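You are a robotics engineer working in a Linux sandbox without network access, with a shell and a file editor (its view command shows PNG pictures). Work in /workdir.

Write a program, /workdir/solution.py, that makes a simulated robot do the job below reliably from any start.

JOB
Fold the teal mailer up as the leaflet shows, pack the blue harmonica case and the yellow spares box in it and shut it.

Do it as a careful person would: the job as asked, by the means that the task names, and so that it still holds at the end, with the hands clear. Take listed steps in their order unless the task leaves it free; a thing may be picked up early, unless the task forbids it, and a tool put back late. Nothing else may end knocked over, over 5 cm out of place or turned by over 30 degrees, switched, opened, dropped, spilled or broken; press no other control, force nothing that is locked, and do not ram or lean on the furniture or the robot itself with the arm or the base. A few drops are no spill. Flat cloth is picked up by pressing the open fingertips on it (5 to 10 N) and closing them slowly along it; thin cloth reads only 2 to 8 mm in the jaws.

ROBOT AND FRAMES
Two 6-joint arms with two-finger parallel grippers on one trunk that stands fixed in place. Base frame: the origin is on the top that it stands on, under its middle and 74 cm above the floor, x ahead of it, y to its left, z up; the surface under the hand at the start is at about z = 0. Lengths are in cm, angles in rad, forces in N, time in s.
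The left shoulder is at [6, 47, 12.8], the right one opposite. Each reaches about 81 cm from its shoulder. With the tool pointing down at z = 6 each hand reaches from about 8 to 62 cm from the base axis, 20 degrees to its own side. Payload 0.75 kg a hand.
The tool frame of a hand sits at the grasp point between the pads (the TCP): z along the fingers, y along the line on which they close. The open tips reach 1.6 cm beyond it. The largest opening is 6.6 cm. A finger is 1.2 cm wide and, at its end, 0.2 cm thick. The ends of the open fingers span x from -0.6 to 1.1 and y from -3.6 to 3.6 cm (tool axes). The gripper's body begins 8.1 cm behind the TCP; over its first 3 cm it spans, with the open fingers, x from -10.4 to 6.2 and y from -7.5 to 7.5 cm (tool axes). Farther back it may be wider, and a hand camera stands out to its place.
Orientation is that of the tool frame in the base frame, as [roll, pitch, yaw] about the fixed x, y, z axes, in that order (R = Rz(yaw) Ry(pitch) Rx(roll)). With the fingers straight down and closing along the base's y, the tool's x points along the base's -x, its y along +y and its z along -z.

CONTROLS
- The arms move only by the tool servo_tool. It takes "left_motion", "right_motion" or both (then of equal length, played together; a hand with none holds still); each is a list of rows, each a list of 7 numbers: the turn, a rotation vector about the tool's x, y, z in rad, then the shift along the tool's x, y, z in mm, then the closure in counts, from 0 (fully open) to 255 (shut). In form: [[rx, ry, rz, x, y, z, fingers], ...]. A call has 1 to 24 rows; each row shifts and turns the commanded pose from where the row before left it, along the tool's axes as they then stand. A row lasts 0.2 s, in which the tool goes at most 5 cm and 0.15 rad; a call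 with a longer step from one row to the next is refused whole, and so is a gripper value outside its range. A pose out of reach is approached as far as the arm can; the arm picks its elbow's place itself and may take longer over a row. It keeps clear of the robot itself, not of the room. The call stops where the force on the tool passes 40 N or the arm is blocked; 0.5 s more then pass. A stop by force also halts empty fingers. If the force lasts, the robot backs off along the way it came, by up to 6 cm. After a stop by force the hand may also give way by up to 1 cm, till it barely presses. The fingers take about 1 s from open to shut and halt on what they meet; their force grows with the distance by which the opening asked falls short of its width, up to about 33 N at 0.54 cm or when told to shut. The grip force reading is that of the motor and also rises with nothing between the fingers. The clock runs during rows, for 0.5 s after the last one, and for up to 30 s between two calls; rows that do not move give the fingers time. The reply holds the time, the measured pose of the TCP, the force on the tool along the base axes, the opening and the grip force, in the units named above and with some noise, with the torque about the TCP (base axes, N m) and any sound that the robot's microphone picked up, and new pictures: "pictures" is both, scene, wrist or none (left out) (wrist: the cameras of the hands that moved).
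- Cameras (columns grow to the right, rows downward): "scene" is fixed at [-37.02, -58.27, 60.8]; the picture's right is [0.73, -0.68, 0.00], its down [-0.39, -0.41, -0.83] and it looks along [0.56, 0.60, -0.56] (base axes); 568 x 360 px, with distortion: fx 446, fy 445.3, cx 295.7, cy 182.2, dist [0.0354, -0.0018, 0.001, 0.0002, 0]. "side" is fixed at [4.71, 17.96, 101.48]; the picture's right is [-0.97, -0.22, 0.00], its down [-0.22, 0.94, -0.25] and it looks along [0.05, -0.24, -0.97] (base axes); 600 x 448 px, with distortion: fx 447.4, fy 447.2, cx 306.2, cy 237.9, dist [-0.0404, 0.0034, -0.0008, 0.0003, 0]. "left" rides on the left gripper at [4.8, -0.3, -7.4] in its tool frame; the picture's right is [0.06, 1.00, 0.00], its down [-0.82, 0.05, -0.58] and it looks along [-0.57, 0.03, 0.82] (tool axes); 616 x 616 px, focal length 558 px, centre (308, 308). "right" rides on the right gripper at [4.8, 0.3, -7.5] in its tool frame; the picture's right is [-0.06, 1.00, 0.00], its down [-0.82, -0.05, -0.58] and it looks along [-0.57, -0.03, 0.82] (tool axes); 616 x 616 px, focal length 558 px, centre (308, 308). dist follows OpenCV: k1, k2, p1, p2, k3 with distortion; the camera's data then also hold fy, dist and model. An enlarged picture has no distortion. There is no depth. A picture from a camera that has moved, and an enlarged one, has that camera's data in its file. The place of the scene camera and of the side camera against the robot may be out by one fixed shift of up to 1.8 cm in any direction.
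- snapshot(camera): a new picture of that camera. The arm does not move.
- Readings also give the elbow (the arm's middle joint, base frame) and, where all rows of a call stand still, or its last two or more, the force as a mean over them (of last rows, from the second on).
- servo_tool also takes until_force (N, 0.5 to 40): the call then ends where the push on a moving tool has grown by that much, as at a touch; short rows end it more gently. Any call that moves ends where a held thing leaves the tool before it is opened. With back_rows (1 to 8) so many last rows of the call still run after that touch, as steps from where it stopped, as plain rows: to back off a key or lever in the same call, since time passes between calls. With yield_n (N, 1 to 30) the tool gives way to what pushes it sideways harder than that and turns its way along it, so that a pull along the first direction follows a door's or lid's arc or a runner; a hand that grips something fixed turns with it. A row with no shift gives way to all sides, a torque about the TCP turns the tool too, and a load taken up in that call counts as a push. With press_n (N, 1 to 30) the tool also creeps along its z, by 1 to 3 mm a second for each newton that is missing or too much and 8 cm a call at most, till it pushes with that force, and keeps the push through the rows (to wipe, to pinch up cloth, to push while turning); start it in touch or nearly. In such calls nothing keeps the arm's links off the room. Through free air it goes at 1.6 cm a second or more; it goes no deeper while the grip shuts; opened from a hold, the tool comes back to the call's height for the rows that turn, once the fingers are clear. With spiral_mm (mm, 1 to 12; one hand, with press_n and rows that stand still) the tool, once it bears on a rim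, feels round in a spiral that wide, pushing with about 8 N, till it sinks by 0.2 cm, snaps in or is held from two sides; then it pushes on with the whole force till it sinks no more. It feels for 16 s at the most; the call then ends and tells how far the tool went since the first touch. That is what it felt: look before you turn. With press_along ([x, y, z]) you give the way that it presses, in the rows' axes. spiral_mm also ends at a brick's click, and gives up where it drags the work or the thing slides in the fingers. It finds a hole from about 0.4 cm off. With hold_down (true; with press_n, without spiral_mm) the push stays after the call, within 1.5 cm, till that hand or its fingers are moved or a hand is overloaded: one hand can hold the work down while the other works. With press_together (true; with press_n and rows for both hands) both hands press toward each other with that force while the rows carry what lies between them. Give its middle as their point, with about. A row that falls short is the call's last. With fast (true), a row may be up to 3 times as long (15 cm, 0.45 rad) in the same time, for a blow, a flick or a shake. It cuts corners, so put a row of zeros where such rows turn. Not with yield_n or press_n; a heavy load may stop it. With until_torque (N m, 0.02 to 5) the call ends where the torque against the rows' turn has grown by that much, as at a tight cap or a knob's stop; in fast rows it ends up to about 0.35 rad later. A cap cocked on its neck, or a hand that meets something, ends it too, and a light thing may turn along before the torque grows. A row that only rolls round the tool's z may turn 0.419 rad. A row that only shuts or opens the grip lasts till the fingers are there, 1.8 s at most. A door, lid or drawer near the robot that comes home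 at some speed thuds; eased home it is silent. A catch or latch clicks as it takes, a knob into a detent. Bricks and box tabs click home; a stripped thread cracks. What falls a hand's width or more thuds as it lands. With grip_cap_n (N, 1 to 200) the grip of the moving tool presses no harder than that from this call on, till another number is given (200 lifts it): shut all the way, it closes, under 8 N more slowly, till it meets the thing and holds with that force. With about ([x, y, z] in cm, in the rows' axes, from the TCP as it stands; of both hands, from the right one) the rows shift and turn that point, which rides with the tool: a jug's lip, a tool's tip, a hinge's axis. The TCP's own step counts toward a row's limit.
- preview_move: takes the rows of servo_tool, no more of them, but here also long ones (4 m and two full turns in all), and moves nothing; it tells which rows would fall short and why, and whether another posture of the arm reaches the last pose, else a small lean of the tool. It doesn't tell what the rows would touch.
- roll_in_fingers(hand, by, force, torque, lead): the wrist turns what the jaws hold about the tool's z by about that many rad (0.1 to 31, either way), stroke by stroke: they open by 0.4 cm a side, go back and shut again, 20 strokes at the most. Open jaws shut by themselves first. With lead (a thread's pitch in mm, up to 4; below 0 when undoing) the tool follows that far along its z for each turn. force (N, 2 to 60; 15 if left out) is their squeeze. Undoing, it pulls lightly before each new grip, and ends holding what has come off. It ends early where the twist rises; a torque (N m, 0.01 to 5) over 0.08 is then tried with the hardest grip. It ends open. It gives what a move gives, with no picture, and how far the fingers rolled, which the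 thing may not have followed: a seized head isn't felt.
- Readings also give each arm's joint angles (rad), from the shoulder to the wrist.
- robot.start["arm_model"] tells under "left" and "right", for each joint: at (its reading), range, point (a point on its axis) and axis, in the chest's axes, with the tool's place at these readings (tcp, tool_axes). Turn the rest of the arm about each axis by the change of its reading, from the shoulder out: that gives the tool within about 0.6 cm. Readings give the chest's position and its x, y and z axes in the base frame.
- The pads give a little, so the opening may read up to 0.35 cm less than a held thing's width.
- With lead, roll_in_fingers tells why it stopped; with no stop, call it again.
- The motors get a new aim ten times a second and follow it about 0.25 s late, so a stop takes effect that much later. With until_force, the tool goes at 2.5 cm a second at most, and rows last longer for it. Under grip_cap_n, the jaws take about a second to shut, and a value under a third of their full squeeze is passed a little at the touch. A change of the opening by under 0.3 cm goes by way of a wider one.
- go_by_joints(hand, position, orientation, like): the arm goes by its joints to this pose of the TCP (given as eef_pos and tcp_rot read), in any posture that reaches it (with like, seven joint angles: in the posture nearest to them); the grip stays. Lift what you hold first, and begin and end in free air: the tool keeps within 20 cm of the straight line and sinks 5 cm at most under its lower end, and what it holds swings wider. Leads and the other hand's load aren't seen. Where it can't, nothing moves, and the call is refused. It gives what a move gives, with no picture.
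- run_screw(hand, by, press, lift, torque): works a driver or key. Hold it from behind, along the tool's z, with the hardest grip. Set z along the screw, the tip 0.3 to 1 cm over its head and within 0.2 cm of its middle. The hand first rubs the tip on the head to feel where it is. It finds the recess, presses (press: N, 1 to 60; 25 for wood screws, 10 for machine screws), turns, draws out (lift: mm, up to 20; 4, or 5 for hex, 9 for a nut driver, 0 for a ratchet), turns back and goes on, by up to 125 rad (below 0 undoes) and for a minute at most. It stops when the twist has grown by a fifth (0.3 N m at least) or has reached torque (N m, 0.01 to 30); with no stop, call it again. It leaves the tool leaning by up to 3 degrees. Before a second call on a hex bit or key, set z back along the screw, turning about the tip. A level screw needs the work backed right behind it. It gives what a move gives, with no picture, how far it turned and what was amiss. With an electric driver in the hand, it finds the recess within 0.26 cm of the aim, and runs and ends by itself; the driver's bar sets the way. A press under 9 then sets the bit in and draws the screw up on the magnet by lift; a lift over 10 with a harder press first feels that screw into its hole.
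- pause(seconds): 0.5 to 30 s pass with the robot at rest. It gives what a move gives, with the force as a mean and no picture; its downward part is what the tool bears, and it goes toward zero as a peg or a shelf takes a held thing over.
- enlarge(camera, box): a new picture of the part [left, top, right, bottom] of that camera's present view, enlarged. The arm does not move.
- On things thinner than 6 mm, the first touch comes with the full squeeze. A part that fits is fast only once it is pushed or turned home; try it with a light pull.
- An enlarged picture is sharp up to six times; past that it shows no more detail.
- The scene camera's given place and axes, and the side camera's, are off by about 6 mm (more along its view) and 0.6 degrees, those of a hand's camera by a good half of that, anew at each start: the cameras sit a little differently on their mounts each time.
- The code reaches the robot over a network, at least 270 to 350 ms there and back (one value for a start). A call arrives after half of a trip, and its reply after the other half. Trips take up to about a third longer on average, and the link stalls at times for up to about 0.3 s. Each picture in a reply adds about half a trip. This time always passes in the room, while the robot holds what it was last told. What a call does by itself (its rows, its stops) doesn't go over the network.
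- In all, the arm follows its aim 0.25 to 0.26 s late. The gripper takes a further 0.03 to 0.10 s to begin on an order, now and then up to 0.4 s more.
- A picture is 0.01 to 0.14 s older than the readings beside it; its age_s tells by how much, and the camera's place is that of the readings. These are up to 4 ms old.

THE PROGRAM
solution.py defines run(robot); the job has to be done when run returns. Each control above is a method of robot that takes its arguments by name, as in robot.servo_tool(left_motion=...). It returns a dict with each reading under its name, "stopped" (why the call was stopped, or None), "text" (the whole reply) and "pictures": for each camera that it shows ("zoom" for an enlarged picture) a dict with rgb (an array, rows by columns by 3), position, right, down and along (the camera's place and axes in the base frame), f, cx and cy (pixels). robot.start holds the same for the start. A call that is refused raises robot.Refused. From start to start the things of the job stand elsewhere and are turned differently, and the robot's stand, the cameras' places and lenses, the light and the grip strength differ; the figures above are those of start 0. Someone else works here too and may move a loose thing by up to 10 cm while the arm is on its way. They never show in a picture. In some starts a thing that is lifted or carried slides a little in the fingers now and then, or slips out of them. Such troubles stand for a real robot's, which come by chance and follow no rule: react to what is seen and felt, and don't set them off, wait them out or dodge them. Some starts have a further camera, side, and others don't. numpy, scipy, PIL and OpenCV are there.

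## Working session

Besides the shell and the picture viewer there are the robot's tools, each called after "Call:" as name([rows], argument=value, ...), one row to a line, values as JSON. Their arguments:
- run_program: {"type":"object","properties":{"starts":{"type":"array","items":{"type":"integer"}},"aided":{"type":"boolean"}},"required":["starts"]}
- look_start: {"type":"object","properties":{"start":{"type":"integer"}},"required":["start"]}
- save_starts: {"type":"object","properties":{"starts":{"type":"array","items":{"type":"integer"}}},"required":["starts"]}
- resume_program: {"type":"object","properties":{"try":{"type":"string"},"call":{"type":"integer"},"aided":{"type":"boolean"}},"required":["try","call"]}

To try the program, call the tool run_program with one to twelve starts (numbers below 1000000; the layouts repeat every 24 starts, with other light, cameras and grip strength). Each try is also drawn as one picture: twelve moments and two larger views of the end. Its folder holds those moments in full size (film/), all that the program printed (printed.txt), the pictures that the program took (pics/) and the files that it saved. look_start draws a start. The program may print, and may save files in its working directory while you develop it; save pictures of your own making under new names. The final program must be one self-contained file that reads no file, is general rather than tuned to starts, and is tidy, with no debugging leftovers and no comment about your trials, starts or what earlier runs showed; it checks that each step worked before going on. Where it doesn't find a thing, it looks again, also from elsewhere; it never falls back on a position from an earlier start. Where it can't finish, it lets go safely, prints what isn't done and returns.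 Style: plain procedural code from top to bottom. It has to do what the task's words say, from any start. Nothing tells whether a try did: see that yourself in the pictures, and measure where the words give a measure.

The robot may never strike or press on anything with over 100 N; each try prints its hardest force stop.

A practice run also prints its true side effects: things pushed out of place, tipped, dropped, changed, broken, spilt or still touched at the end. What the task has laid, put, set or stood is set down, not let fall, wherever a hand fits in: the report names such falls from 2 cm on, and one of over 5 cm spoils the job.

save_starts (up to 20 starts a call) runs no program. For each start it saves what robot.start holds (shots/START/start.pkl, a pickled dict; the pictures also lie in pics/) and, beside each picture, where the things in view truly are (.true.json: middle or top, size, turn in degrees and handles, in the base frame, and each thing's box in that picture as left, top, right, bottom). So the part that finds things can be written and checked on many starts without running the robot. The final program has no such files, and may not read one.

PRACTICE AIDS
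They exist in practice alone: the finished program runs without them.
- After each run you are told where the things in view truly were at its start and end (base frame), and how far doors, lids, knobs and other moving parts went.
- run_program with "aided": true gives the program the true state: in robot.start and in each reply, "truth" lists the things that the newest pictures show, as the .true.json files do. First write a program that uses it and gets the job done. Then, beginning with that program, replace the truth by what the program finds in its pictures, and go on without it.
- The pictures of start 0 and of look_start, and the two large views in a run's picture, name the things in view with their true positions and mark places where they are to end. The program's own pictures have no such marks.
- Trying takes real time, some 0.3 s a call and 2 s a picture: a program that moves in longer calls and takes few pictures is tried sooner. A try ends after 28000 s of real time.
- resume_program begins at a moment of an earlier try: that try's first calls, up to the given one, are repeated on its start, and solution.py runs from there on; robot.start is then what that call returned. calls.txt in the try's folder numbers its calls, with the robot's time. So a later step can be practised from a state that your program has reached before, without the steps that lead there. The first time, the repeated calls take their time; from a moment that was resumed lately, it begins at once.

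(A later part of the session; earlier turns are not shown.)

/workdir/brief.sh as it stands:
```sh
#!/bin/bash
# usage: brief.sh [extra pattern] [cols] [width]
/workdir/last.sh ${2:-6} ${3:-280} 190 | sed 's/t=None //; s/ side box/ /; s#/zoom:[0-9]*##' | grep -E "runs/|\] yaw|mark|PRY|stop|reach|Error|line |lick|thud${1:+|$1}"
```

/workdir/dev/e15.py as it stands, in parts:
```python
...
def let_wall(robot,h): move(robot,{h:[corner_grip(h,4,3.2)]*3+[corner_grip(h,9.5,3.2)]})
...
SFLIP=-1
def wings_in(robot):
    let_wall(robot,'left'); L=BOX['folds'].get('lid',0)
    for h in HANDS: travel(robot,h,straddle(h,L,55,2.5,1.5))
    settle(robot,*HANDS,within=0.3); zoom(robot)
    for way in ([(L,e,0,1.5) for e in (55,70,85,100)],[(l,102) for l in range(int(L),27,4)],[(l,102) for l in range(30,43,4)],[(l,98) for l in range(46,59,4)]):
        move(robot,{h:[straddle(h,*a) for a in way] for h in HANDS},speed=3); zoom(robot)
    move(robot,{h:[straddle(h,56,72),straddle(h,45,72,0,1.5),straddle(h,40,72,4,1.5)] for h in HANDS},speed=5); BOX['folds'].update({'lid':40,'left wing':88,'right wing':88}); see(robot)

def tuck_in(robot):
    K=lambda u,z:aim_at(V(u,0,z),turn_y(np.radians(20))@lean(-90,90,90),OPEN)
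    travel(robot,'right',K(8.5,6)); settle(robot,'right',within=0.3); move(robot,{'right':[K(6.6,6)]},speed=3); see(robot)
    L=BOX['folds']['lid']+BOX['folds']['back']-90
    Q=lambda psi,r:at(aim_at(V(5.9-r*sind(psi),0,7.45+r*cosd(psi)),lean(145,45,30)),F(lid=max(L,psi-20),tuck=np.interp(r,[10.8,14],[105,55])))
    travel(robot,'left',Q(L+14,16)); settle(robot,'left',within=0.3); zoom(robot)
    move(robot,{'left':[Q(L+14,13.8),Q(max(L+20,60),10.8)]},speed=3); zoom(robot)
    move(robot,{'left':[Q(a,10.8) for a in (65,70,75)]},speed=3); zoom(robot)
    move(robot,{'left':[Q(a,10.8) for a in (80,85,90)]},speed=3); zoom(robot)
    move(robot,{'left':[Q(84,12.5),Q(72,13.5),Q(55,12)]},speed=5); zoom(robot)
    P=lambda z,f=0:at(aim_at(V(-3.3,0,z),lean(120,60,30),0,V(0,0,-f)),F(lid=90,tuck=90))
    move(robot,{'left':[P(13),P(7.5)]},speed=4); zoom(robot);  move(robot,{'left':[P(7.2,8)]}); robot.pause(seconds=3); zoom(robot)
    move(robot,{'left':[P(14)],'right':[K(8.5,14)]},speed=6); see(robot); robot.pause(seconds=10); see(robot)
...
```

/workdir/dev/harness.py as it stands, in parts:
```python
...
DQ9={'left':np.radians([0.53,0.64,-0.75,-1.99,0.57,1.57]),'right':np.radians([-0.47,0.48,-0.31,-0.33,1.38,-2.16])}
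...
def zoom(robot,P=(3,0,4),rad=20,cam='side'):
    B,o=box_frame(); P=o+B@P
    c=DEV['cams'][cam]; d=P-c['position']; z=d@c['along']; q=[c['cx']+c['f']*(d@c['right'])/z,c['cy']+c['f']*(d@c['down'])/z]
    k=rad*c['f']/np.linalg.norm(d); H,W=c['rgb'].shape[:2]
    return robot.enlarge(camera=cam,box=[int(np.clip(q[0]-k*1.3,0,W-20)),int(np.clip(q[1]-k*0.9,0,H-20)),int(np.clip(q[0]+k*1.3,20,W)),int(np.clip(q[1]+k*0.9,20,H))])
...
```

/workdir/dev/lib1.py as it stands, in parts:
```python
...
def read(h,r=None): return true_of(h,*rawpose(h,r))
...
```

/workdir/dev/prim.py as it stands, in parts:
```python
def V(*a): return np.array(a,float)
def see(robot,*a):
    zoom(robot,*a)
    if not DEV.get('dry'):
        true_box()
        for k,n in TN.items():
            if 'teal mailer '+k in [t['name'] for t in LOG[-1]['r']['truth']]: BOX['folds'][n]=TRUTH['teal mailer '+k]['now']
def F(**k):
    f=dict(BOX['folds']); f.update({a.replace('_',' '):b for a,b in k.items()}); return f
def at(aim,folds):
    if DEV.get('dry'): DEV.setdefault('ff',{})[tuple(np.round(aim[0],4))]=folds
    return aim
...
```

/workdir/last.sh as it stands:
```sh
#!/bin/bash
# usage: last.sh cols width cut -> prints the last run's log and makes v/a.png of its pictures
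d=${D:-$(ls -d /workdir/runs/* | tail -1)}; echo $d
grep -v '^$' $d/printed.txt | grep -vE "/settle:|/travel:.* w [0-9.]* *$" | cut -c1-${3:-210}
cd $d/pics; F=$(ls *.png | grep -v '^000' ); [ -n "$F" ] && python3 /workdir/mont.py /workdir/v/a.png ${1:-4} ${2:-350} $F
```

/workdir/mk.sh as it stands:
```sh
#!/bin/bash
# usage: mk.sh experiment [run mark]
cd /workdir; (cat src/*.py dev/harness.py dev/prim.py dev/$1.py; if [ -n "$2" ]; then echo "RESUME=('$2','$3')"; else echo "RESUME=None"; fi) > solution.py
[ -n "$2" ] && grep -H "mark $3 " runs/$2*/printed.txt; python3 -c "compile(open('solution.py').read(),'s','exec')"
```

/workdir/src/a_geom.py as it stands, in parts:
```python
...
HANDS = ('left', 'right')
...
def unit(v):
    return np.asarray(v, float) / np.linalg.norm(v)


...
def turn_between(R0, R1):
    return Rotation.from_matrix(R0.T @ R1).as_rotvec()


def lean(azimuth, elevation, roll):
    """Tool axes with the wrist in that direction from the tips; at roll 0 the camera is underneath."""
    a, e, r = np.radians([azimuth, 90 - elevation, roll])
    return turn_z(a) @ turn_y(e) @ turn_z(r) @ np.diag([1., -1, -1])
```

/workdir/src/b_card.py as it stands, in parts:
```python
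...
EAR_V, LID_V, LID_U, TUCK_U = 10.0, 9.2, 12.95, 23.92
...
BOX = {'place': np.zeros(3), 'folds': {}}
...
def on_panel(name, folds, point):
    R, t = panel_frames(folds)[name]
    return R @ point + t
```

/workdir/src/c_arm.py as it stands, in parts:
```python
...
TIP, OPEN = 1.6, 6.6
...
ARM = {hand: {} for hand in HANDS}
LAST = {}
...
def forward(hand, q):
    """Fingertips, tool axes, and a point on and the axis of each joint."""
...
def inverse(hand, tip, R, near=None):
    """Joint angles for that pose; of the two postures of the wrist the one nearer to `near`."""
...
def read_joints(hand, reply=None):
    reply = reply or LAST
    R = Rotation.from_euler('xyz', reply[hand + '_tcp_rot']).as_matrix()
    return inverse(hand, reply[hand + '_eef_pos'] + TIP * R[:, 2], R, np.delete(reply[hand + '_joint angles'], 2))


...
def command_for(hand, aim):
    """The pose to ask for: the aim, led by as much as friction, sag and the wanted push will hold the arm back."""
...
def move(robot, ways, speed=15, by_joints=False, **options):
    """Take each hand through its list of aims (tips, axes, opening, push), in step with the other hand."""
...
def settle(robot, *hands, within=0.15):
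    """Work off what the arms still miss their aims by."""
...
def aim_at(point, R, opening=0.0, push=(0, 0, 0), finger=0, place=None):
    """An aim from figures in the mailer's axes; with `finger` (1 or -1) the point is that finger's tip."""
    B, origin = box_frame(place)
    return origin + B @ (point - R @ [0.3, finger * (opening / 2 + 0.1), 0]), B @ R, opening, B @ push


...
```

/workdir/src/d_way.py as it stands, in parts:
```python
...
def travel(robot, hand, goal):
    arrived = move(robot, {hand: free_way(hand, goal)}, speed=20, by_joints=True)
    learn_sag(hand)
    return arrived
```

```bash
cd /workdir && cat > /tmp/s.py <<'E'
from dry import *
for r,lo,hi in (('036',0,999),('038',0,152),('039',0,196),('040',0,255)):
  for e in pickle.load(open(f'runs/{r}_start9/log.pkl','rb')):
    if 'mark' in e and e['n']<=hi: print('mark',e['n'],[(1000*e['state']['ARM'][h]['sag']).round() for h in HANDS])
    if 'aim' in e and e['n']<=hi and not e['r'].get('pictures') and 'left_eef_pos' in e['r']:
        p,R=forward('left',read_joints('left',e['r'])+DQ9['left'])[:2]; a=e['aim']['left']
        ex=[l for l in e['r']['text'].split('\n') if not l.startswith(('left_','right_','chest','clock','stops so far','left joints','right joints'))]
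        print(e['n'],e['tag'][-12:],(10*(p-a[0])).round().astype(int),np.degrees(R@turn_between(a[1],R)).round(1),str(ex)[:40] if ex else '')
E
python3 - < /tmp/s.py
```

```text
mark 128 [array([-0., 19.,  8.,  5., -2., -5.]), array([ -8.,  20.,  -6.,   4.,   5., -12.])]
129 roll2:615 [ 2 -1  0] [-0.7 -0.1 -0.1] ['stopped in row 5 (left hand): the held
130 roll2:615 [ 3 -4  1] [-6.5 -0.3  0.1] ['stopped in row 2 (left hand): the held
131 roll2:615 [ 3  1 -1] [-0.8  0.3  0. ] ['stopped in row 2 (left hand): the held
133 roll2:619 [-2  2  5] [-0.1  0.3 -0.2] 
135 roll2:621 [3 0 5] [ 0.   0.1 -0.1] ['stopped in row 6 (left hand): the held
137 roll2:621 [ 3 -3  5] [-1.3 -0.2  0.2] 
139 roll2:622 [ 2 -1  5] [-0.5 -0.1 -0.3] 
141 roll2:623 [ 3 -1  9] [-0.8  0.1 -0.2] 
143 roll2:624 [ 3 -1  8] [-1.2  0.  -0.2] 
145 roll2:625 [0 1 1] [-0.4  0.6 -0.2] 
mark 146 [array([-0., 19.,  8.,  5., -2., -5.]), array([ -8.,  20.,  -6.,   4.,   5., -12.])]
mark 146 [array([-0., 19.,  8.,  5., -2., -5.]), array([  5.,  20.,   2., -20.,  -1.,  -2.])]
147 to_left:645 [ -3   1 -11] [ 0.8  0.9 -0.3] ['heard: click, click']
148 ft/slide:642 [ -4   1 -10] [ 0.5  1.  -0.6] 
149 e/settle:301 [-2  2 -7] [ 0.3  0.5 -0.2] 
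150 e/settle:301 [-1  2 -1] [0.2 0.3 0.1] 
151 ft/slide:642 [-1  2 -1] [0.3 0.3 0.4] 
mark 152 [array([-0., 19.,  8.,  5., -2., -5.]), array([ -8.,  20.,  -6.,   4.,   5., -12.])]
mark 190 [array([-0., 19.,  8.,  5., -2., -5.]), array([  8.,  20.,   3., -20.,  -2.,   1.])]
191 ll/slide:642 [-6 -4  0] [-0.7  0.7 -0.2] 
192 e/settle:301 [-3 -4  0] [-0.5  0.3 -0.4] 
193 e/settle:301 [-1 -2  0] [-0.3 -0.1 -0.4] 
194 ll/slide:642 [-1 -2  0] [-0.3 -0.1 -0.3] 
196 l/travel:415 [-1 -2  0] [-0.1 -0.3 -0.3] 
mark 214 [array([-17.,  20.,   2.,  -9.,  -3.,   7.]), array([  7.,   8., -12., -16.,   2.,   8.])]
215 pack:693 [0 0 0] [-0.1 -0.5 -0.5] 
216 k/travel:415 [0 0 0] [ 0.  -0.5 -0.5] 
217 pack:694 [-5 -6  9] [-1.8 -1.  -1.3] 
219 e/travel:415 [-2 -8  1] [-3.1 -1.7 -1. ] 
220 pack_one:682 [ 2 -5  1] [-1.6 -1.5 -0.9] 
221 e/settle:301 [ 3 -5  0] [-1.5 -1.4 -0.9] 
222 e/settle:301 [-1  0 -1] [-0.1  0.  -0. ] 
223 pack_one:683 [0 0 0] [-0.1  0.1  0.2] 
224 pack_one:684 [-2  2  0] [-2.3 -1.  -0.6] 
225 pack_one:687 [-5 -1 12] [-1.4  0.1 -0.8] 
226 pack_one:688 [-1 -4 13] [-0.9 -0.3 -0.2] 
227 e/settle:301 [ 2 -6 11] [-1.4 -0.4 -0.3] 
228 e/settle:301 [ 1 -2  3] [-0.3 -0.3 -0.4] 
229 e/settle:301 [ 0  4 -2] [1.1 0.1 0. ] 
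231 pack_one:689 [-1  2  2] [ 0.7  0.1 -0.2] 
232 e/settle:301 [ 0  2 -2] [ 0.9 -0.1 -0.2] 
233 e/settle:301 [ 1 -2  2] [-0.9  0.2  0.7] 
234 pack_one:690 [-1 -4  6] [-1.5  0.2  0.7] 
236 pack_one:691 [-2 -3 16] [-1.7 -0.2 -0.9] 
238 e/travel:415 [-3 -4  5] [-2.2 -0.7 -0.8] 
239 pack_one:682 [ 0 -7  5] [-2.  -0.3 -0.6] 
240 e/settle:301 [ 1 -3  0] [-0.8  0.1 -0.1] 
241 e/settle:301 [ 0  0 -1] [ 0.1 -0.2 -0.1] 
242 pack_one:683 [ 0  1 -1] [ 0.2 -0.1 -0.1] 
243 pack_one:684 [-1  2  4] [-2.1 -0.9 -0.3] 
244 pack_one:687 [ 1  1 15] [-0.9 -0.  -0.3] 
245 pack_one:688 [ 0 -3 13] [-1.2 -0.2 -0.7] 
246 e/settle:301 [1 0 0] [-0.   0.3 -0.4] 
248 pack_one:689 [-1  0  4] [-0.2  0.  -0.5] 
249 e/settle:301 [ 2 -3  5] [-0.6 -0.1 -0.3] 
250 e/settle:301 [ 2 -4  4] [-1.  -0.3 -0.1] 
251 e/settle:301 [ 1 -3  4] [-0.6 -0.1 -0.3] 
252 pack_one:690 [ 1 -3  5] [-0.6 -0.1 -0.3] 
254 pack_one:691 [ 1  0 11] [-1.  -0.5 -0.1] 
mark 255 [array([-18.,  20.,   4.,   5.,  13., -11.]), array([  7.,  18.,  -2., -20.,   3.,   2.])]
```

```bash
cd /workdir && python3 - <<'E'
s=open('dev/e15.py').read()
s=s.replace("lean(145,45,30)","lean(145,48,-70)").replace("lean(120,60,30)","lean(145,55,-70)")
s=s.replace("def wings_in(robot):\n    let_wall(robot,'left');","""def sync(robot,h):
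    print(robot.preview_move(**{h+'_motion':[[0,0,0,0,0,0,100]]})['text'])
    ARM[h].update(sag=np.zeros(6),trim=np.zeros(6)); tip,R=ARM[h]['sent']=command_for(h,ARM[h]['aim'])
    r=robot.go_by_joints(hand=h,position=[float(x) for x in tip-TIP*R[:,2]],orientation=[float(x) for x in Rotation.from_matrix(R).as_euler('xyz')]); LAST.update(r)
    print('SYNC',r['clock'],[l for l in r['text'].split('\\n') if not l.startswith(('left','right','chest'))],1000*(read_joints(h)-inverse(h,tip,R)))
def wings_in(robot):
    let_wall(robot,'left'); sync(robot,'left'); sync(robot,'right');""")
open('dev/e15.py','w').write(s)
E
./mk.sh e15;  ./mk.sh e15 041 wings
```

```text
runs/041_start9/printed.txt:=== mark wings at call 310
```

Call:
resume_program(try="041_start9", call=310, aided=true)

```text
start 9: the program ran to its end; ended at 701 s after 48 calls; force stops 0; side effects: harp mailer flap is still touched; picture: runs/042_start9/film.png
truly, at the start (base frame, cm): teal mailer middle [12.3, -14.1, 0.2], turned -93.0 degrees; blue harmonica case middle [12.8, 26.3, 1.8], turned -109.0 degrees; teal mailer inside top [12.7, -14.2, 0.3], turned -93.0 degrees; yellow spares box middle [6.0, 28.7, 1.3], turned -109.0 degrees; teal mailer left lid wing middle [31.2, -3.1, 0.2], turned to 0.0 degrees (shut 90.0, open 0.0); teal mailer lid middle [30.7, -15.0, 0.2], turned to -0.0 degrees (shut 90.0, open 0.0); teal mailer tuck flap middle [39.5, -15.5, 0.2], turned to -0.0 degrees (shut 90.0, open 0.0); teal mailer left back ear middle [22.0, -2.1, 0.2], turned to 0.0 degrees (shut 90.0, open 0.0); mailer leaflet middle [55.9, -16.1, 13.3], turned -106.0 degrees; teal mailer back wall middle [21.6, -14.6, 0.2], turned to -0.0 degrees (shut 90.0, open 0.0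); teal mailer right lid wing middle [30.1, -26.9, 0.2], turned to 0.0 degrees (shut 90.0, open 0.0); teal mailer left outer wall middle [13.0, -0.2, 0.2], turned to -0.0 degrees (shut 90.0, open 0.0); teal mailer right back ear middle [20.8, -27.1, 0.2], turned to 0.0 degrees (shut 90.0, open 0.0); teal mailer left wall top middle [13.2, 3.8, 0.2], turned to 0.0 degrees (shut 90.0, open 0.0); teal mailer left inner wall middle [13.4, 7.7, 0.2], turned to 0.0 degrees (shut 90.0, open 0.0); red patch lead middle [41.2, 24.2, 0.3]
truly, at the end (base frame, cm): teal mailer middle [27.7, -3.5, 0.2], turned -93.0 degrees; blue harmonica case middle [26.3, -3.8, 1.7], turned -93.0 degrees; teal mailer inside top [28.1, -3.6, 0.3], turned -93.0 degrees; yellow spares box middle [30.8, -4.6, 1.2], turned -94.0 degrees; teal mailer lid middle [31.0, -3.7, 12.4], turned to 25.6 degrees (shut 90.0, open 0.0); teal mailer tuck flap middle [25.4, -3.4, 17.2], turned to 67.7 degrees (shut 90.0, open 0.0); teal mailer left lid wing middle [29.1, 5.8, 11.2], turned to 86.2 degrees (shut 90.0, open 0.0); teal mailer back wall middle [33.4, -3.8, 3.8], turned to 89.9 degrees (shut 90.0, open 0.0); teal mailer front wall middle [21.7, -3.3, 3.8], turned to 84.4 degrees (shut 90.0, open 0.0); teal mailer right lid wing middle [28.1, -13.0, 11.2], turned to 85.7 degrees (shut 90.0, open 0.0); teal mailer left wall top middle [28.2, 6.5, 7.5], turned to 83.5 degrees (shut 90.0, open 0.0); teal mailer right wall top middle [27.2, -13.6, 7.5], turned to 80.9 degrees (shut 90.0, open 0.0); teal mailer left inner wall middle [28.2, 6.1, 3.9], turned to 95.9 degrees (shut 90.0, open 0.0); teal mailer right front ear middle [23.8, -13.4, 3.9], turned to 89.5 degrees (shut 90.0, open 0.0); teal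 mailer left outer wall middle [28.3, 6.8, 3.8], turned to 89.6 degrees (shut 90.0, open 0.0); teal mailer right inner wall middle [27.3, -13.2, 4.0], turned to 98.5 degrees (shut 90.0, open 0.0)
truly, parts that move: teal mailer left lid wing turns from 90 (shut) to 0 (open) degrees: 0 at the start, -4.9 to 104.5 on the way, 86.2 at the end; teal mailer lid turns from 90 (shut) to 0 (open) degrees: -0 at the start, -1.6 to 57.7 on the way, 25.6 at the end; teal mailer tuck flap turns from 90 (shut) to 0 (open) degrees: -0 at the start, -1.5 to 122 on the way, 67.7 at the end; teal mailer left back ear turns from 90 (shut) to 0 (open) degrees: 0 at the start, 0 to 89.5 on the way, 89.5 at the end; teal mailer back wall turns from 90 (shut) to 0 (open) degrees: -0 at the start, -0 to 90 on the way, 89.9 at the end; teal mailer right lid wing turns from 90 (shut) to 0 (open) degrees: 0 at the start, -0.4 to 105 on the way, 85.7 at the end; teal mailer left outer wall turns from 90 (shut) to 0 (open) degrees: -0 at the start, -0 to 90.3 on the way, 89.6 at the end; teal mailer right back ear turns from 90 (shut) to 0 (open) degrees: 0 at the start, 0 to 89.5 on the way, 89.5 at the end
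```

```bash
cd /workdir && ./brief.sh "wings_in|tuck_in|SYNC|row" | sed -E 's/[LR](BE|FE|IW|OW|WT)=[0-9]+ ?//g'
```

```text
/workdir/runs/042_start9
311 t=604.1 wings_in/let_wall:719 | l -4.9 9.8 10.8 e -0 -3 13 F 1 2 -9 w 3.19 
312 wings_in/sync:730
every row is in reach
313 t=605.6 wings_in/sync:732
SYNC 605.6 ['clock: 605.6'] [ 2.95  0.5   7.79 -3.83 -5.72  8.59]
314 wings_in/sync:730
every row is in reach
315 t=607.0 wings_in/sync:732
SYNC 607.0 ['clock: 607.0'] [ 0.2   7.34  7.42 -4.72 -7.52  4.07]
320 wings_in [24.0, -3.4, 0.2] yaw2 LLW=54 RLW=54 TF=53
321 t=626.3 wings_in:739 | l 5.4 8.0 17.5 e -0 2 -7 F -9 13 -0 w 6.61 | r 5.5 -8.0 17.8 e 1 -3 -4 F -8 -10 0 w 6.52 
322 wings_in [24.0, -3.4, 0.2] yaw2 LLW=95 RLW=100 TF=53
323 t=630.5 wings_in:739 | l 1.0 7.7 16.0 e 2 1 -0 F 10 -8 1 w 5.04 | r 0.8 -7.9 15.9 e 0 -3 -1 F 12 5 -2 w 5.04 
324 wings_in [24.3, -3.3, 0.2] yaw2 LLW=98 L=18 RLW=100 TF=75
325 t=634.2 wings_in:739 | l -1.6 7.7 13.8 e 0 1 2 F 4 -0 5 w 4.73 | r -1.6 -7.8 13.8 e -0 -2 2 F 8 5 1 w 4.70 
326 wings_in [24.3, -3.3, 0.2] yaw2 LLW=99 L=34 RLW=103 TF=85
327 t=637.2 wings_in:739 | l -3.0 7.8 10.5 e -1 0 -5 F 0 2 5 w 4.37 | r -2.9 -8.0 10.7 e -0 -2 -3 F 2 0 4 w 4.34 
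328 wings_in [25.0, -3.3, 0.2] yaw2 LLW=95 L=55 RLW=98 TF=92
329 t=640.7 wings_in:740 | l -1.9 12.9 16.1 e -2 1 -0 F 7 -11 -3 w 5.88 | r -1.9 -13.1 16.0 e -1 -2 -2 F 10 10 -4 w 5.94 
330 see [25.5, -3.2, 0.2] yaw2 LLW=88 L=34 RLW=88 TF=53
=== mark wings_in at call 330
336 t=655.8 tuck_in:744 | r 6.5 -0.2 5.1 e -1 -2 -9 F 18 23 -0 w 6.61 
337 see [25.5, -3.2, 0.2] yaw2 BW=90 FW=84 LLW=88 L=34 RLW=88 
341 tuck_in [25.5, -3.2, 0.2] yaw2 BW=90 FW=84 LLW=88 L=34 RLW=88 TF=53
342 t=668.6 tuck_in:748 | l -4.0 -0.1 12.9 e -5 -1 0 F -4 -4 10 w 0.00 
343 tuck_in [25.5, -3.2, 0.2] yaw2 BW=90 FW=84 LLW=88 L=39 RLW=88 TF=104
344 t=671.2 tuck_in:749 | l -4.9 -0.1 10.3 e -3 -1 0 F -2 -3 8 w 0.00 
345 tuck_in [25.6, -3.2, 0.2] yaw2 BW=90 FW=84 LLW=88 L=54 RLW=88 TF=106
346 t=673.9 tuck_in:750 | l -5.3 -0.1 7.3 e -4 -1 -1 F -2 -3 7 w 0.00 
347 tuck_in [25.6, -3.2, 0.2] yaw2 BW=90 FW=84 LLW=89 L=58 RLW=89 TF=109
348 t=677.5 tuck_in:751 | l -4.5 -0.1 13.8 e -6 -1 -5 F -3 1 -8 w 0.00 
349 tuck_in [25.6, -3.2, 0.2] yaw2 BW=90 FW=84 LLW=87 L=30 RLW=87 TF=96
350 t=680.7 tuck_in:753 | l -3.7 -0.1 7.4 e -4 -1 -1 F -2 -4 8 w 0.00 
351 tuck_in [25.6, -3.2, 0.2] yaw2 BW=90 FW=84 LLW=88 L=44 RLW=88 TF=122
352 t=682.3 tuck_in:753 | l -3.7 0.4 5.7 e -4 4 -15 F -2 -5 8 w 0.00 
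353 t=686.1 tuck_in:753
354 tuck_in [25.6, -3.2, 0.2] yaw2 BW=90 FW=84 LLW=88 L=44 RLW=88 TF=122
355 t=689.0 tuck_in:754 | l -3.4 0.1 13.3 e -1 1 -7 F -0 0 -10 w 0.00 | r 8.4 -0.1 13.3 e -1 -1 -7 F -15 -18 -4 w 6.61 
356 see [27.7, -3.5, 0.2] yaw-3 BW=90 FW=84 LLW=86 L=26 RLW=86 TF=69
357 t=700.4 tuck_in:754
358 see [27.7, -3.5, 0.2] yaw-3 BW=90 FW=84 LLW=86 L=26 RLW=86 TF=68
=== mark tuck_in at call 358
```

View /workdir/v/a.png

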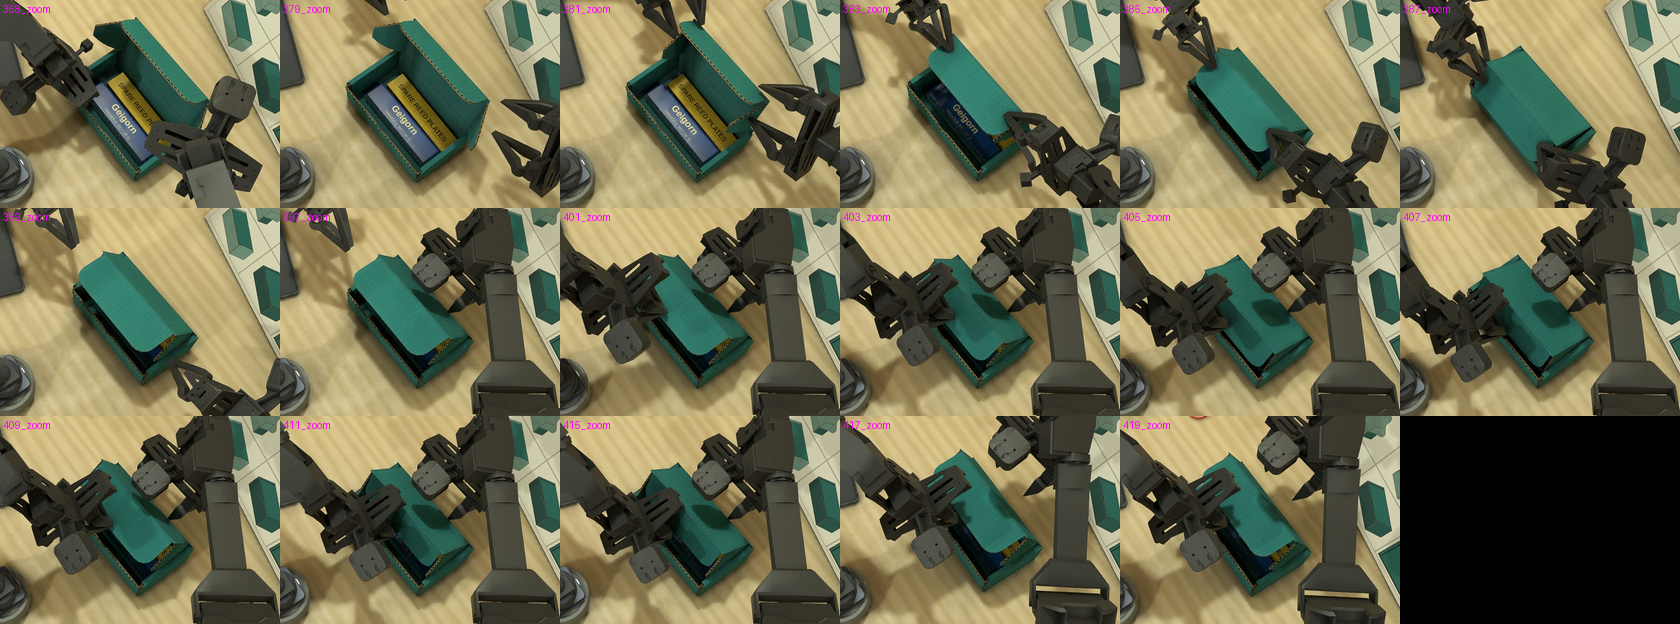

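```bash
cd /workdir && python3 - <<'E'
s=open('dev/e15.py').read()
a=s.index("    L=BOX['folds']['lid']+BOX"); b=s.index('STEPS=')
s=s[:a]+'''    def Q(lid,t,out=0,free=0,f=0):
        fo=F(back=90,lid=lid,tuck=t); a=on_panel('tuck',fo,V(TUCK_U+3.6,0,-0.25)); b=on_panel('lid',fo,V(TUCK_U-1.7,0,-0.25))
        a=a+free*(b+V(-6.5,0,1.5)-a)
        y=unit(b-a); g=V(-0.5,0.5,0.7); z=-unit(g-y*(y@g)); x=np.cross(y,z); k=np.sign(x[1])
        return at(aim_at(b-out*z,np.c_[k*x,k*y,z],min(OPEN,np.linalg.norm(b-a)-0.2),V(0,0,-f),finger=k),fo)
    travel(robot,'left',Q(34,50,3)); settle(robot,'left',within=0.3)
    for way in ([(30,50),(42,53)],[(42+t/20-2.5,t) for t in range(60,111,10)],[(l,110) for l in (50,54,58)],[(l,109) for l in (62,66,69)],[(69+8*k,109,0,k) for k in (0.25,0.5,0.75,1)],[(l,100,0,1) for l in (80,85,91)],[(91,100,0,1,8)]*10):
        move(robot,{'left':[Q(*a) for a in way]},speed=3); zoom(robot)
    move(robot,{'left':[Q(90,100,6,1)],'right':[K(8.5,14)]},speed=6); see(robot); robot.pause(seconds=10); see(robot)
'''+s[b:]
open('dev/e15.py','w').write(s)
E
./mk.sh e15; python3 dry.py 9 -v | sed -n '/mark wings_in/,$p';  ./mk.sh e15 042 wings_in
```

```text
runs/042_start9/printed.txt:=== mark wings_in at call 330
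```

Call:
resume_program(try="042_start9", call=330, aided=true)

```text
start 9: the program ran to its end; ended at 699 s after 27 calls; force stops 0; side effects: none; picture: runs/043_start9/film.png
truly, at the start (base frame, cm): teal mailer middle [12.3, -14.1, 0.2], turned -93.0 degrees; blue harmonica case middle [12.8, 26.3, 1.8], turned -109.0 degrees; teal mailer inside top [12.7, -14.2, 0.3], turned -93.0 degrees; yellow spares box middle [6.0, 28.7, 1.3], turned -109.0 degrees; teal mailer left lid wing middle [31.2, -3.1, 0.2], turned to 0.0 degrees (shut 90.0, open 0.0); teal mailer lid middle [30.7, -15.0, 0.2], turned to -0.0 degrees (shut 90.0, open 0.0); teal mailer tuck flap middle [39.5, -15.5, 0.2], turned to -0.0 degrees (shut 90.0, open 0.0); teal mailer left back ear middle [22.0, -2.1, 0.2], turned to 0.0 degrees (shut 90.0, open 0.0); mailer leaflet middle [55.9, -16.1, 13.3], turned -106.0 degrees; teal mailer back wall middle [21.6, -14.6, 0.2], turned to -0.0 degrees (shut 90.0, open 0.0); teal mailer right lid wing middle [30.1, -26.9, 0.2], turned to 0.0 degrees (shut 90.0, open 0.0); teal mailer left outer wall middle [13.0, -0.2, 0.2], turned to -0.0 degrees (shut 90.0, open 0.0); teal mailer right back ear middle [20.8, -27.1, 0.2], turned to 0.0 degrees (shut 90.0, open 0.0); teal mailer left wall top middle [13.2, 3.8, 0.2], turned to 0.0 degrees (shut 90.0, open 0.0); teal mailer left inner wall middle [13.4, 7.7, 0.2], turned to 0.0 degrees (shut 90.0, open 0.0); red patch lead middle [41.2, 24.2, 0.3]
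truly, at the end (base frame, cm): teal mailer middle [25.7, -2.2, 0.2], turned -89.0 degrees; blue harmonica case middle [24.4, -2.5, 1.7], turned -90.0 degrees; teal mailer inside top [26.1, -2.2, 0.3], turned -89.0 degrees; yellow spares box middle [29.1, -3.0, 1.2], turned -89.0 degrees; teal mailer tuck flap middle [17.9, -2.3, 10.2], turned to 41.5 degrees (shut 90.0, open 0.0); teal mailer lid middle [26.1, -2.2, 9.4], turned to 68.2 degrees (shut 90.0, open 0.0); teal mailer left lid wing middle [25.1, 7.1, 6.8], turned to 88.8 degrees (shut 90.0, open 0.0); teal mailer left wall top middle [25.6, 7.8, 7.5], turned to 83.6 degrees (shut 90.0, open 0.0); teal mailer front wall middle [20.1, -2.2, 3.8], turned to 90.0 degrees (shut 90.0, open 0.0); teal mailer back wall middle [31.3, -2.1, 3.8], turned to 91.1 degrees (shut 90.0, open 0.0); teal mailer left front ear middle [22.5, 7.8, 3.7], turned to 89.5 degrees (shut 90.0, open 0.0); teal mailer left inner wall middle [25.6, 7.5, 3.9], turned to 95.8 degrees (shut 90.0, open 0.0); teal mailer left outer wall middle [25.6, 8.2, 3.8], turned to 89.7 degrees (shut 90.0, open 0.0); teal mailer right wall top middle [25.8, -12.2, 7.5], turned to 81.1 degrees (shut 90.0, open 0.0); teal mailer right lid wing middle [25.3, -11.4, 6.8], turned to 88.8 degrees (shut 90.0, open 0.0); teal mailer right back ear middle [28.9, -12.2, 3.6], turned to 89.5 degrees (shut 90.0, open 0.0)
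truly, parts that move: teal mailer left lid wing turns from 90 (shut) to 0 (open) degrees: 0 at the start, 0 to 98.9 on the way, 88.8 at the end; teal mailer lid turns from 90 (shut) to 0 (open) degrees: -0 at the start, -1 to 86.5 on the way, 68.2 at the end; teal mailer tuck flap turns from 90 (shut) to 0 (open) degrees: -0 at the start, -0 to 92.4 on the way, 41.5 at the end; teal mailer left back ear turns from 90 (shut) to 0 (open) degrees: 0 at the start, 0 to 89.5 on the way, 89.5 at the end; teal mailer back wall turns from 90 (shut) to 0 (open) degrees: -0 at the start, -0 to 91.1 on the way, 91.1 at the end; teal mailer right lid wing turns from 90 (shut) to 0 (open) degrees: 0 at the start, 0 to 103 on the way, 88.8 at the end; teal mailer left outer wall turns from 90 (shut) to 0 (open) degrees: -0 at the start, -0 to 89.7 on the way, 89.7 at the end; teal mailer right back ear turns from 90 (shut) to 0 (open) degrees: 0 at the start, 0 to 89.5 on the way, 89.5 at the end
```

```bash
cd /workdir && ./brief.sh "wings_in|tuck_in|SYNC|row" | sed -E 's/[LR](BE|FE|IW|OW|WT)=[0-9]+ ?//g'
```

```text
/workdir/runs/043_start9
336 t=655.8 tuck_in:744 | r 6.5 -0.2 5.1 e -1 -2 -9 F 18 24 0 w 6.61 
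337 see [25.5, -3.2, 0.2] yaw2 BW=90 LLW=88 L=34 RLW=88 
340 t=664.5 tuck_in:752 | l -1.9 0.4 14.7 e 9 4 -3 F 2 9 -6 w 5.01 
341 tuck_in [25.5, -3.2, 0.2] yaw2 BW=90 LLW=88 L=41 RLW=88 TF=66
342 t=668.7 tuck_in:752 | l -2.9 -0.2 13.0 e -6 -2 -1 F -2 0 8 w 3.64 
343 tuck_in [25.9, -3.5, 0.2] yaw3 BW=90 FW=84 LLW=89 L=54 RLW=89 TF=92
344 t=671.5 tuck_in:752 | l -4.1 -0.2 11.3 e -7 -2 1 F -3 -6 6 w 3.61 
345 tuck_in [25.9, -3.5, 0.2] yaw3 BW=90 FW=84 LLW=89 L=66 RLW=89 TF=87
346 t=673.9 tuck_in:752 | l -4.8 -0.3 9.4 e -8 -3 0 F -4 -1 8 w 3.58 
347 tuck_in [26.0, -3.5, 0.2] yaw3 BW=90 FW=90 LLW=89 L=76 RLW=89 TF=82
348 t=678.2 tuck_in:752 | l -6.3 0.0 10.6 e 2 0 1 F 1 -4 5 w 6.52 
349 tuck_in [25.9, -3.4, 0.2] yaw2 BW=91 FW=90 LLW=89 L=78 RLW=89 TF=53
350 t=680.5 tuck_in:752 | l -6.6 -0.2 9.3 e 3 -2 10 F 4 1 16 w 6.44 
351 tuck_in [25.9, -3.6, 0.2] yaw2 BW=91 FW=90 LLW=89 L=85 RLW=89 TF=53
352 t=684.1 tuck_in:752 | l -6.6 -0.2 9.0 e 3 -2 8 F 1 4 21 w 6.44 
353 tuck_in [25.9, -3.6, 0.2] yaw2 BW=91 FW=90 LLW=89 L=86 RLW=89 TF=41
354 t=686.8 tuck_in:753 | l -5.8 4.0 12.5 e 0 -0 -4 F 6 -14 -2 w 6.50 | r 8.5 -0.2 13.1 e -0 -2 -9 F -9 -10 -2 w 6.61 
355 see [25.7, -2.2, 0.2] yaw1 BW=91 FW=90 LLW=89 L=68 RLW=89 TF=42
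356 t=698.1 tuck_in:753
357 see [25.7, -2.2, 0.2] yaw1 BW=91 FW=90 LLW=89 L=68 RLW=89 TF=42
=== mark tuck_in at call 357
```

View /workdir/v/a.png

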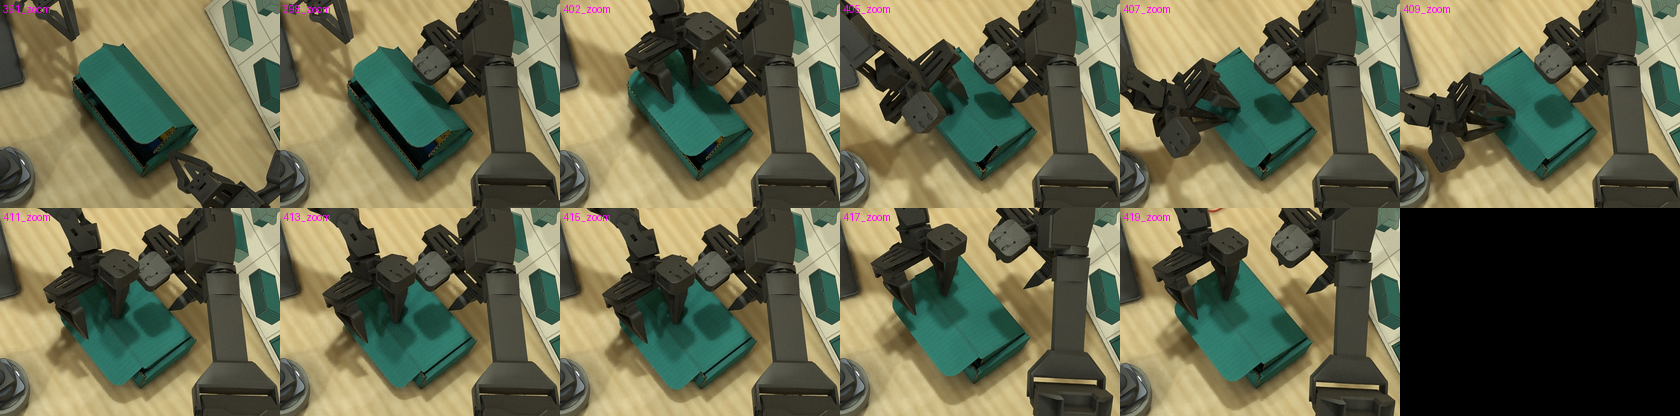

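```bash
cd /workdir && ls && ls src dev && wc -l src/* dev/e15.py dev/prim.py dev/harness.py dry.py && cat mk.sh brief.sh last.sh
```

```text
base.py
brief.sh
dev
dry.py
last.sh
mk.sh
mont.py
old
pics
runs
shots
solution.py
src
start0
v
dev:
box.py
e10.py
e11.py
e12.py
e13.py
e14.py
e15.py
e6.py
e7.py
e8.py
e9.py
harness.py
kin.py
lib1.py
prim.py

src:
a_geom.py
b_card.py
c_arm.py
d_way.py
   63 src/a_geom.py
   66 src/b_card.py
  185 src/c_arm.py
  103 src/d_way.py
  228 dev/e15.py
   42 dev/prim.py
   67 dev/harness.py
  170 dry.py
  924 total
#!/bin/bash
# usage: mk.sh experiment [run mark]
cd /workdir; (cat src/*.py dev/harness.py dev/prim.py dev/$1.py; if [ -n "$2" ]; then echo "RESUME=('$2','$3')"; else echo "RESUME=None"; fi) > solution.py
[ -n "$2" ] && grep -H "mark $3 " runs/$2*/printed.txt; python3 -c "compile(open('solution.py').read(),'s','exec')"
#!/bin/bash
# usage: brief.sh [extra pattern] [cols] [width]
/workdir/last.sh ${2:-6} ${3:-280} 190 | sed 's/t=None //; s/ side box/ /; s#/zoom:[0-9]*##' | grep -E "runs/|\] yaw|mark|PRY|stop|reach|Error|line |lick|thud${1:+|$1}"
#!/bin/bash
# usage: last.sh cols width cut -> prints the last run's log and makes v/a.png of its pictures
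d=${D:-$(ls -d /workdir/runs/* | tail -1)}; echo $d
grep -v '^$' $d/printed.txt | grep -vE "/settle:|/travel:.* w [0-9.]* *$" | cut -c1-${3:-210}
cd $d/pics; F=$(ls *.png | grep -v '^000' ); [ -n "$F" ] && python3 /workdir/mont.py /workdir/v/a.png ${1:-4} ${2:-350} $F
```

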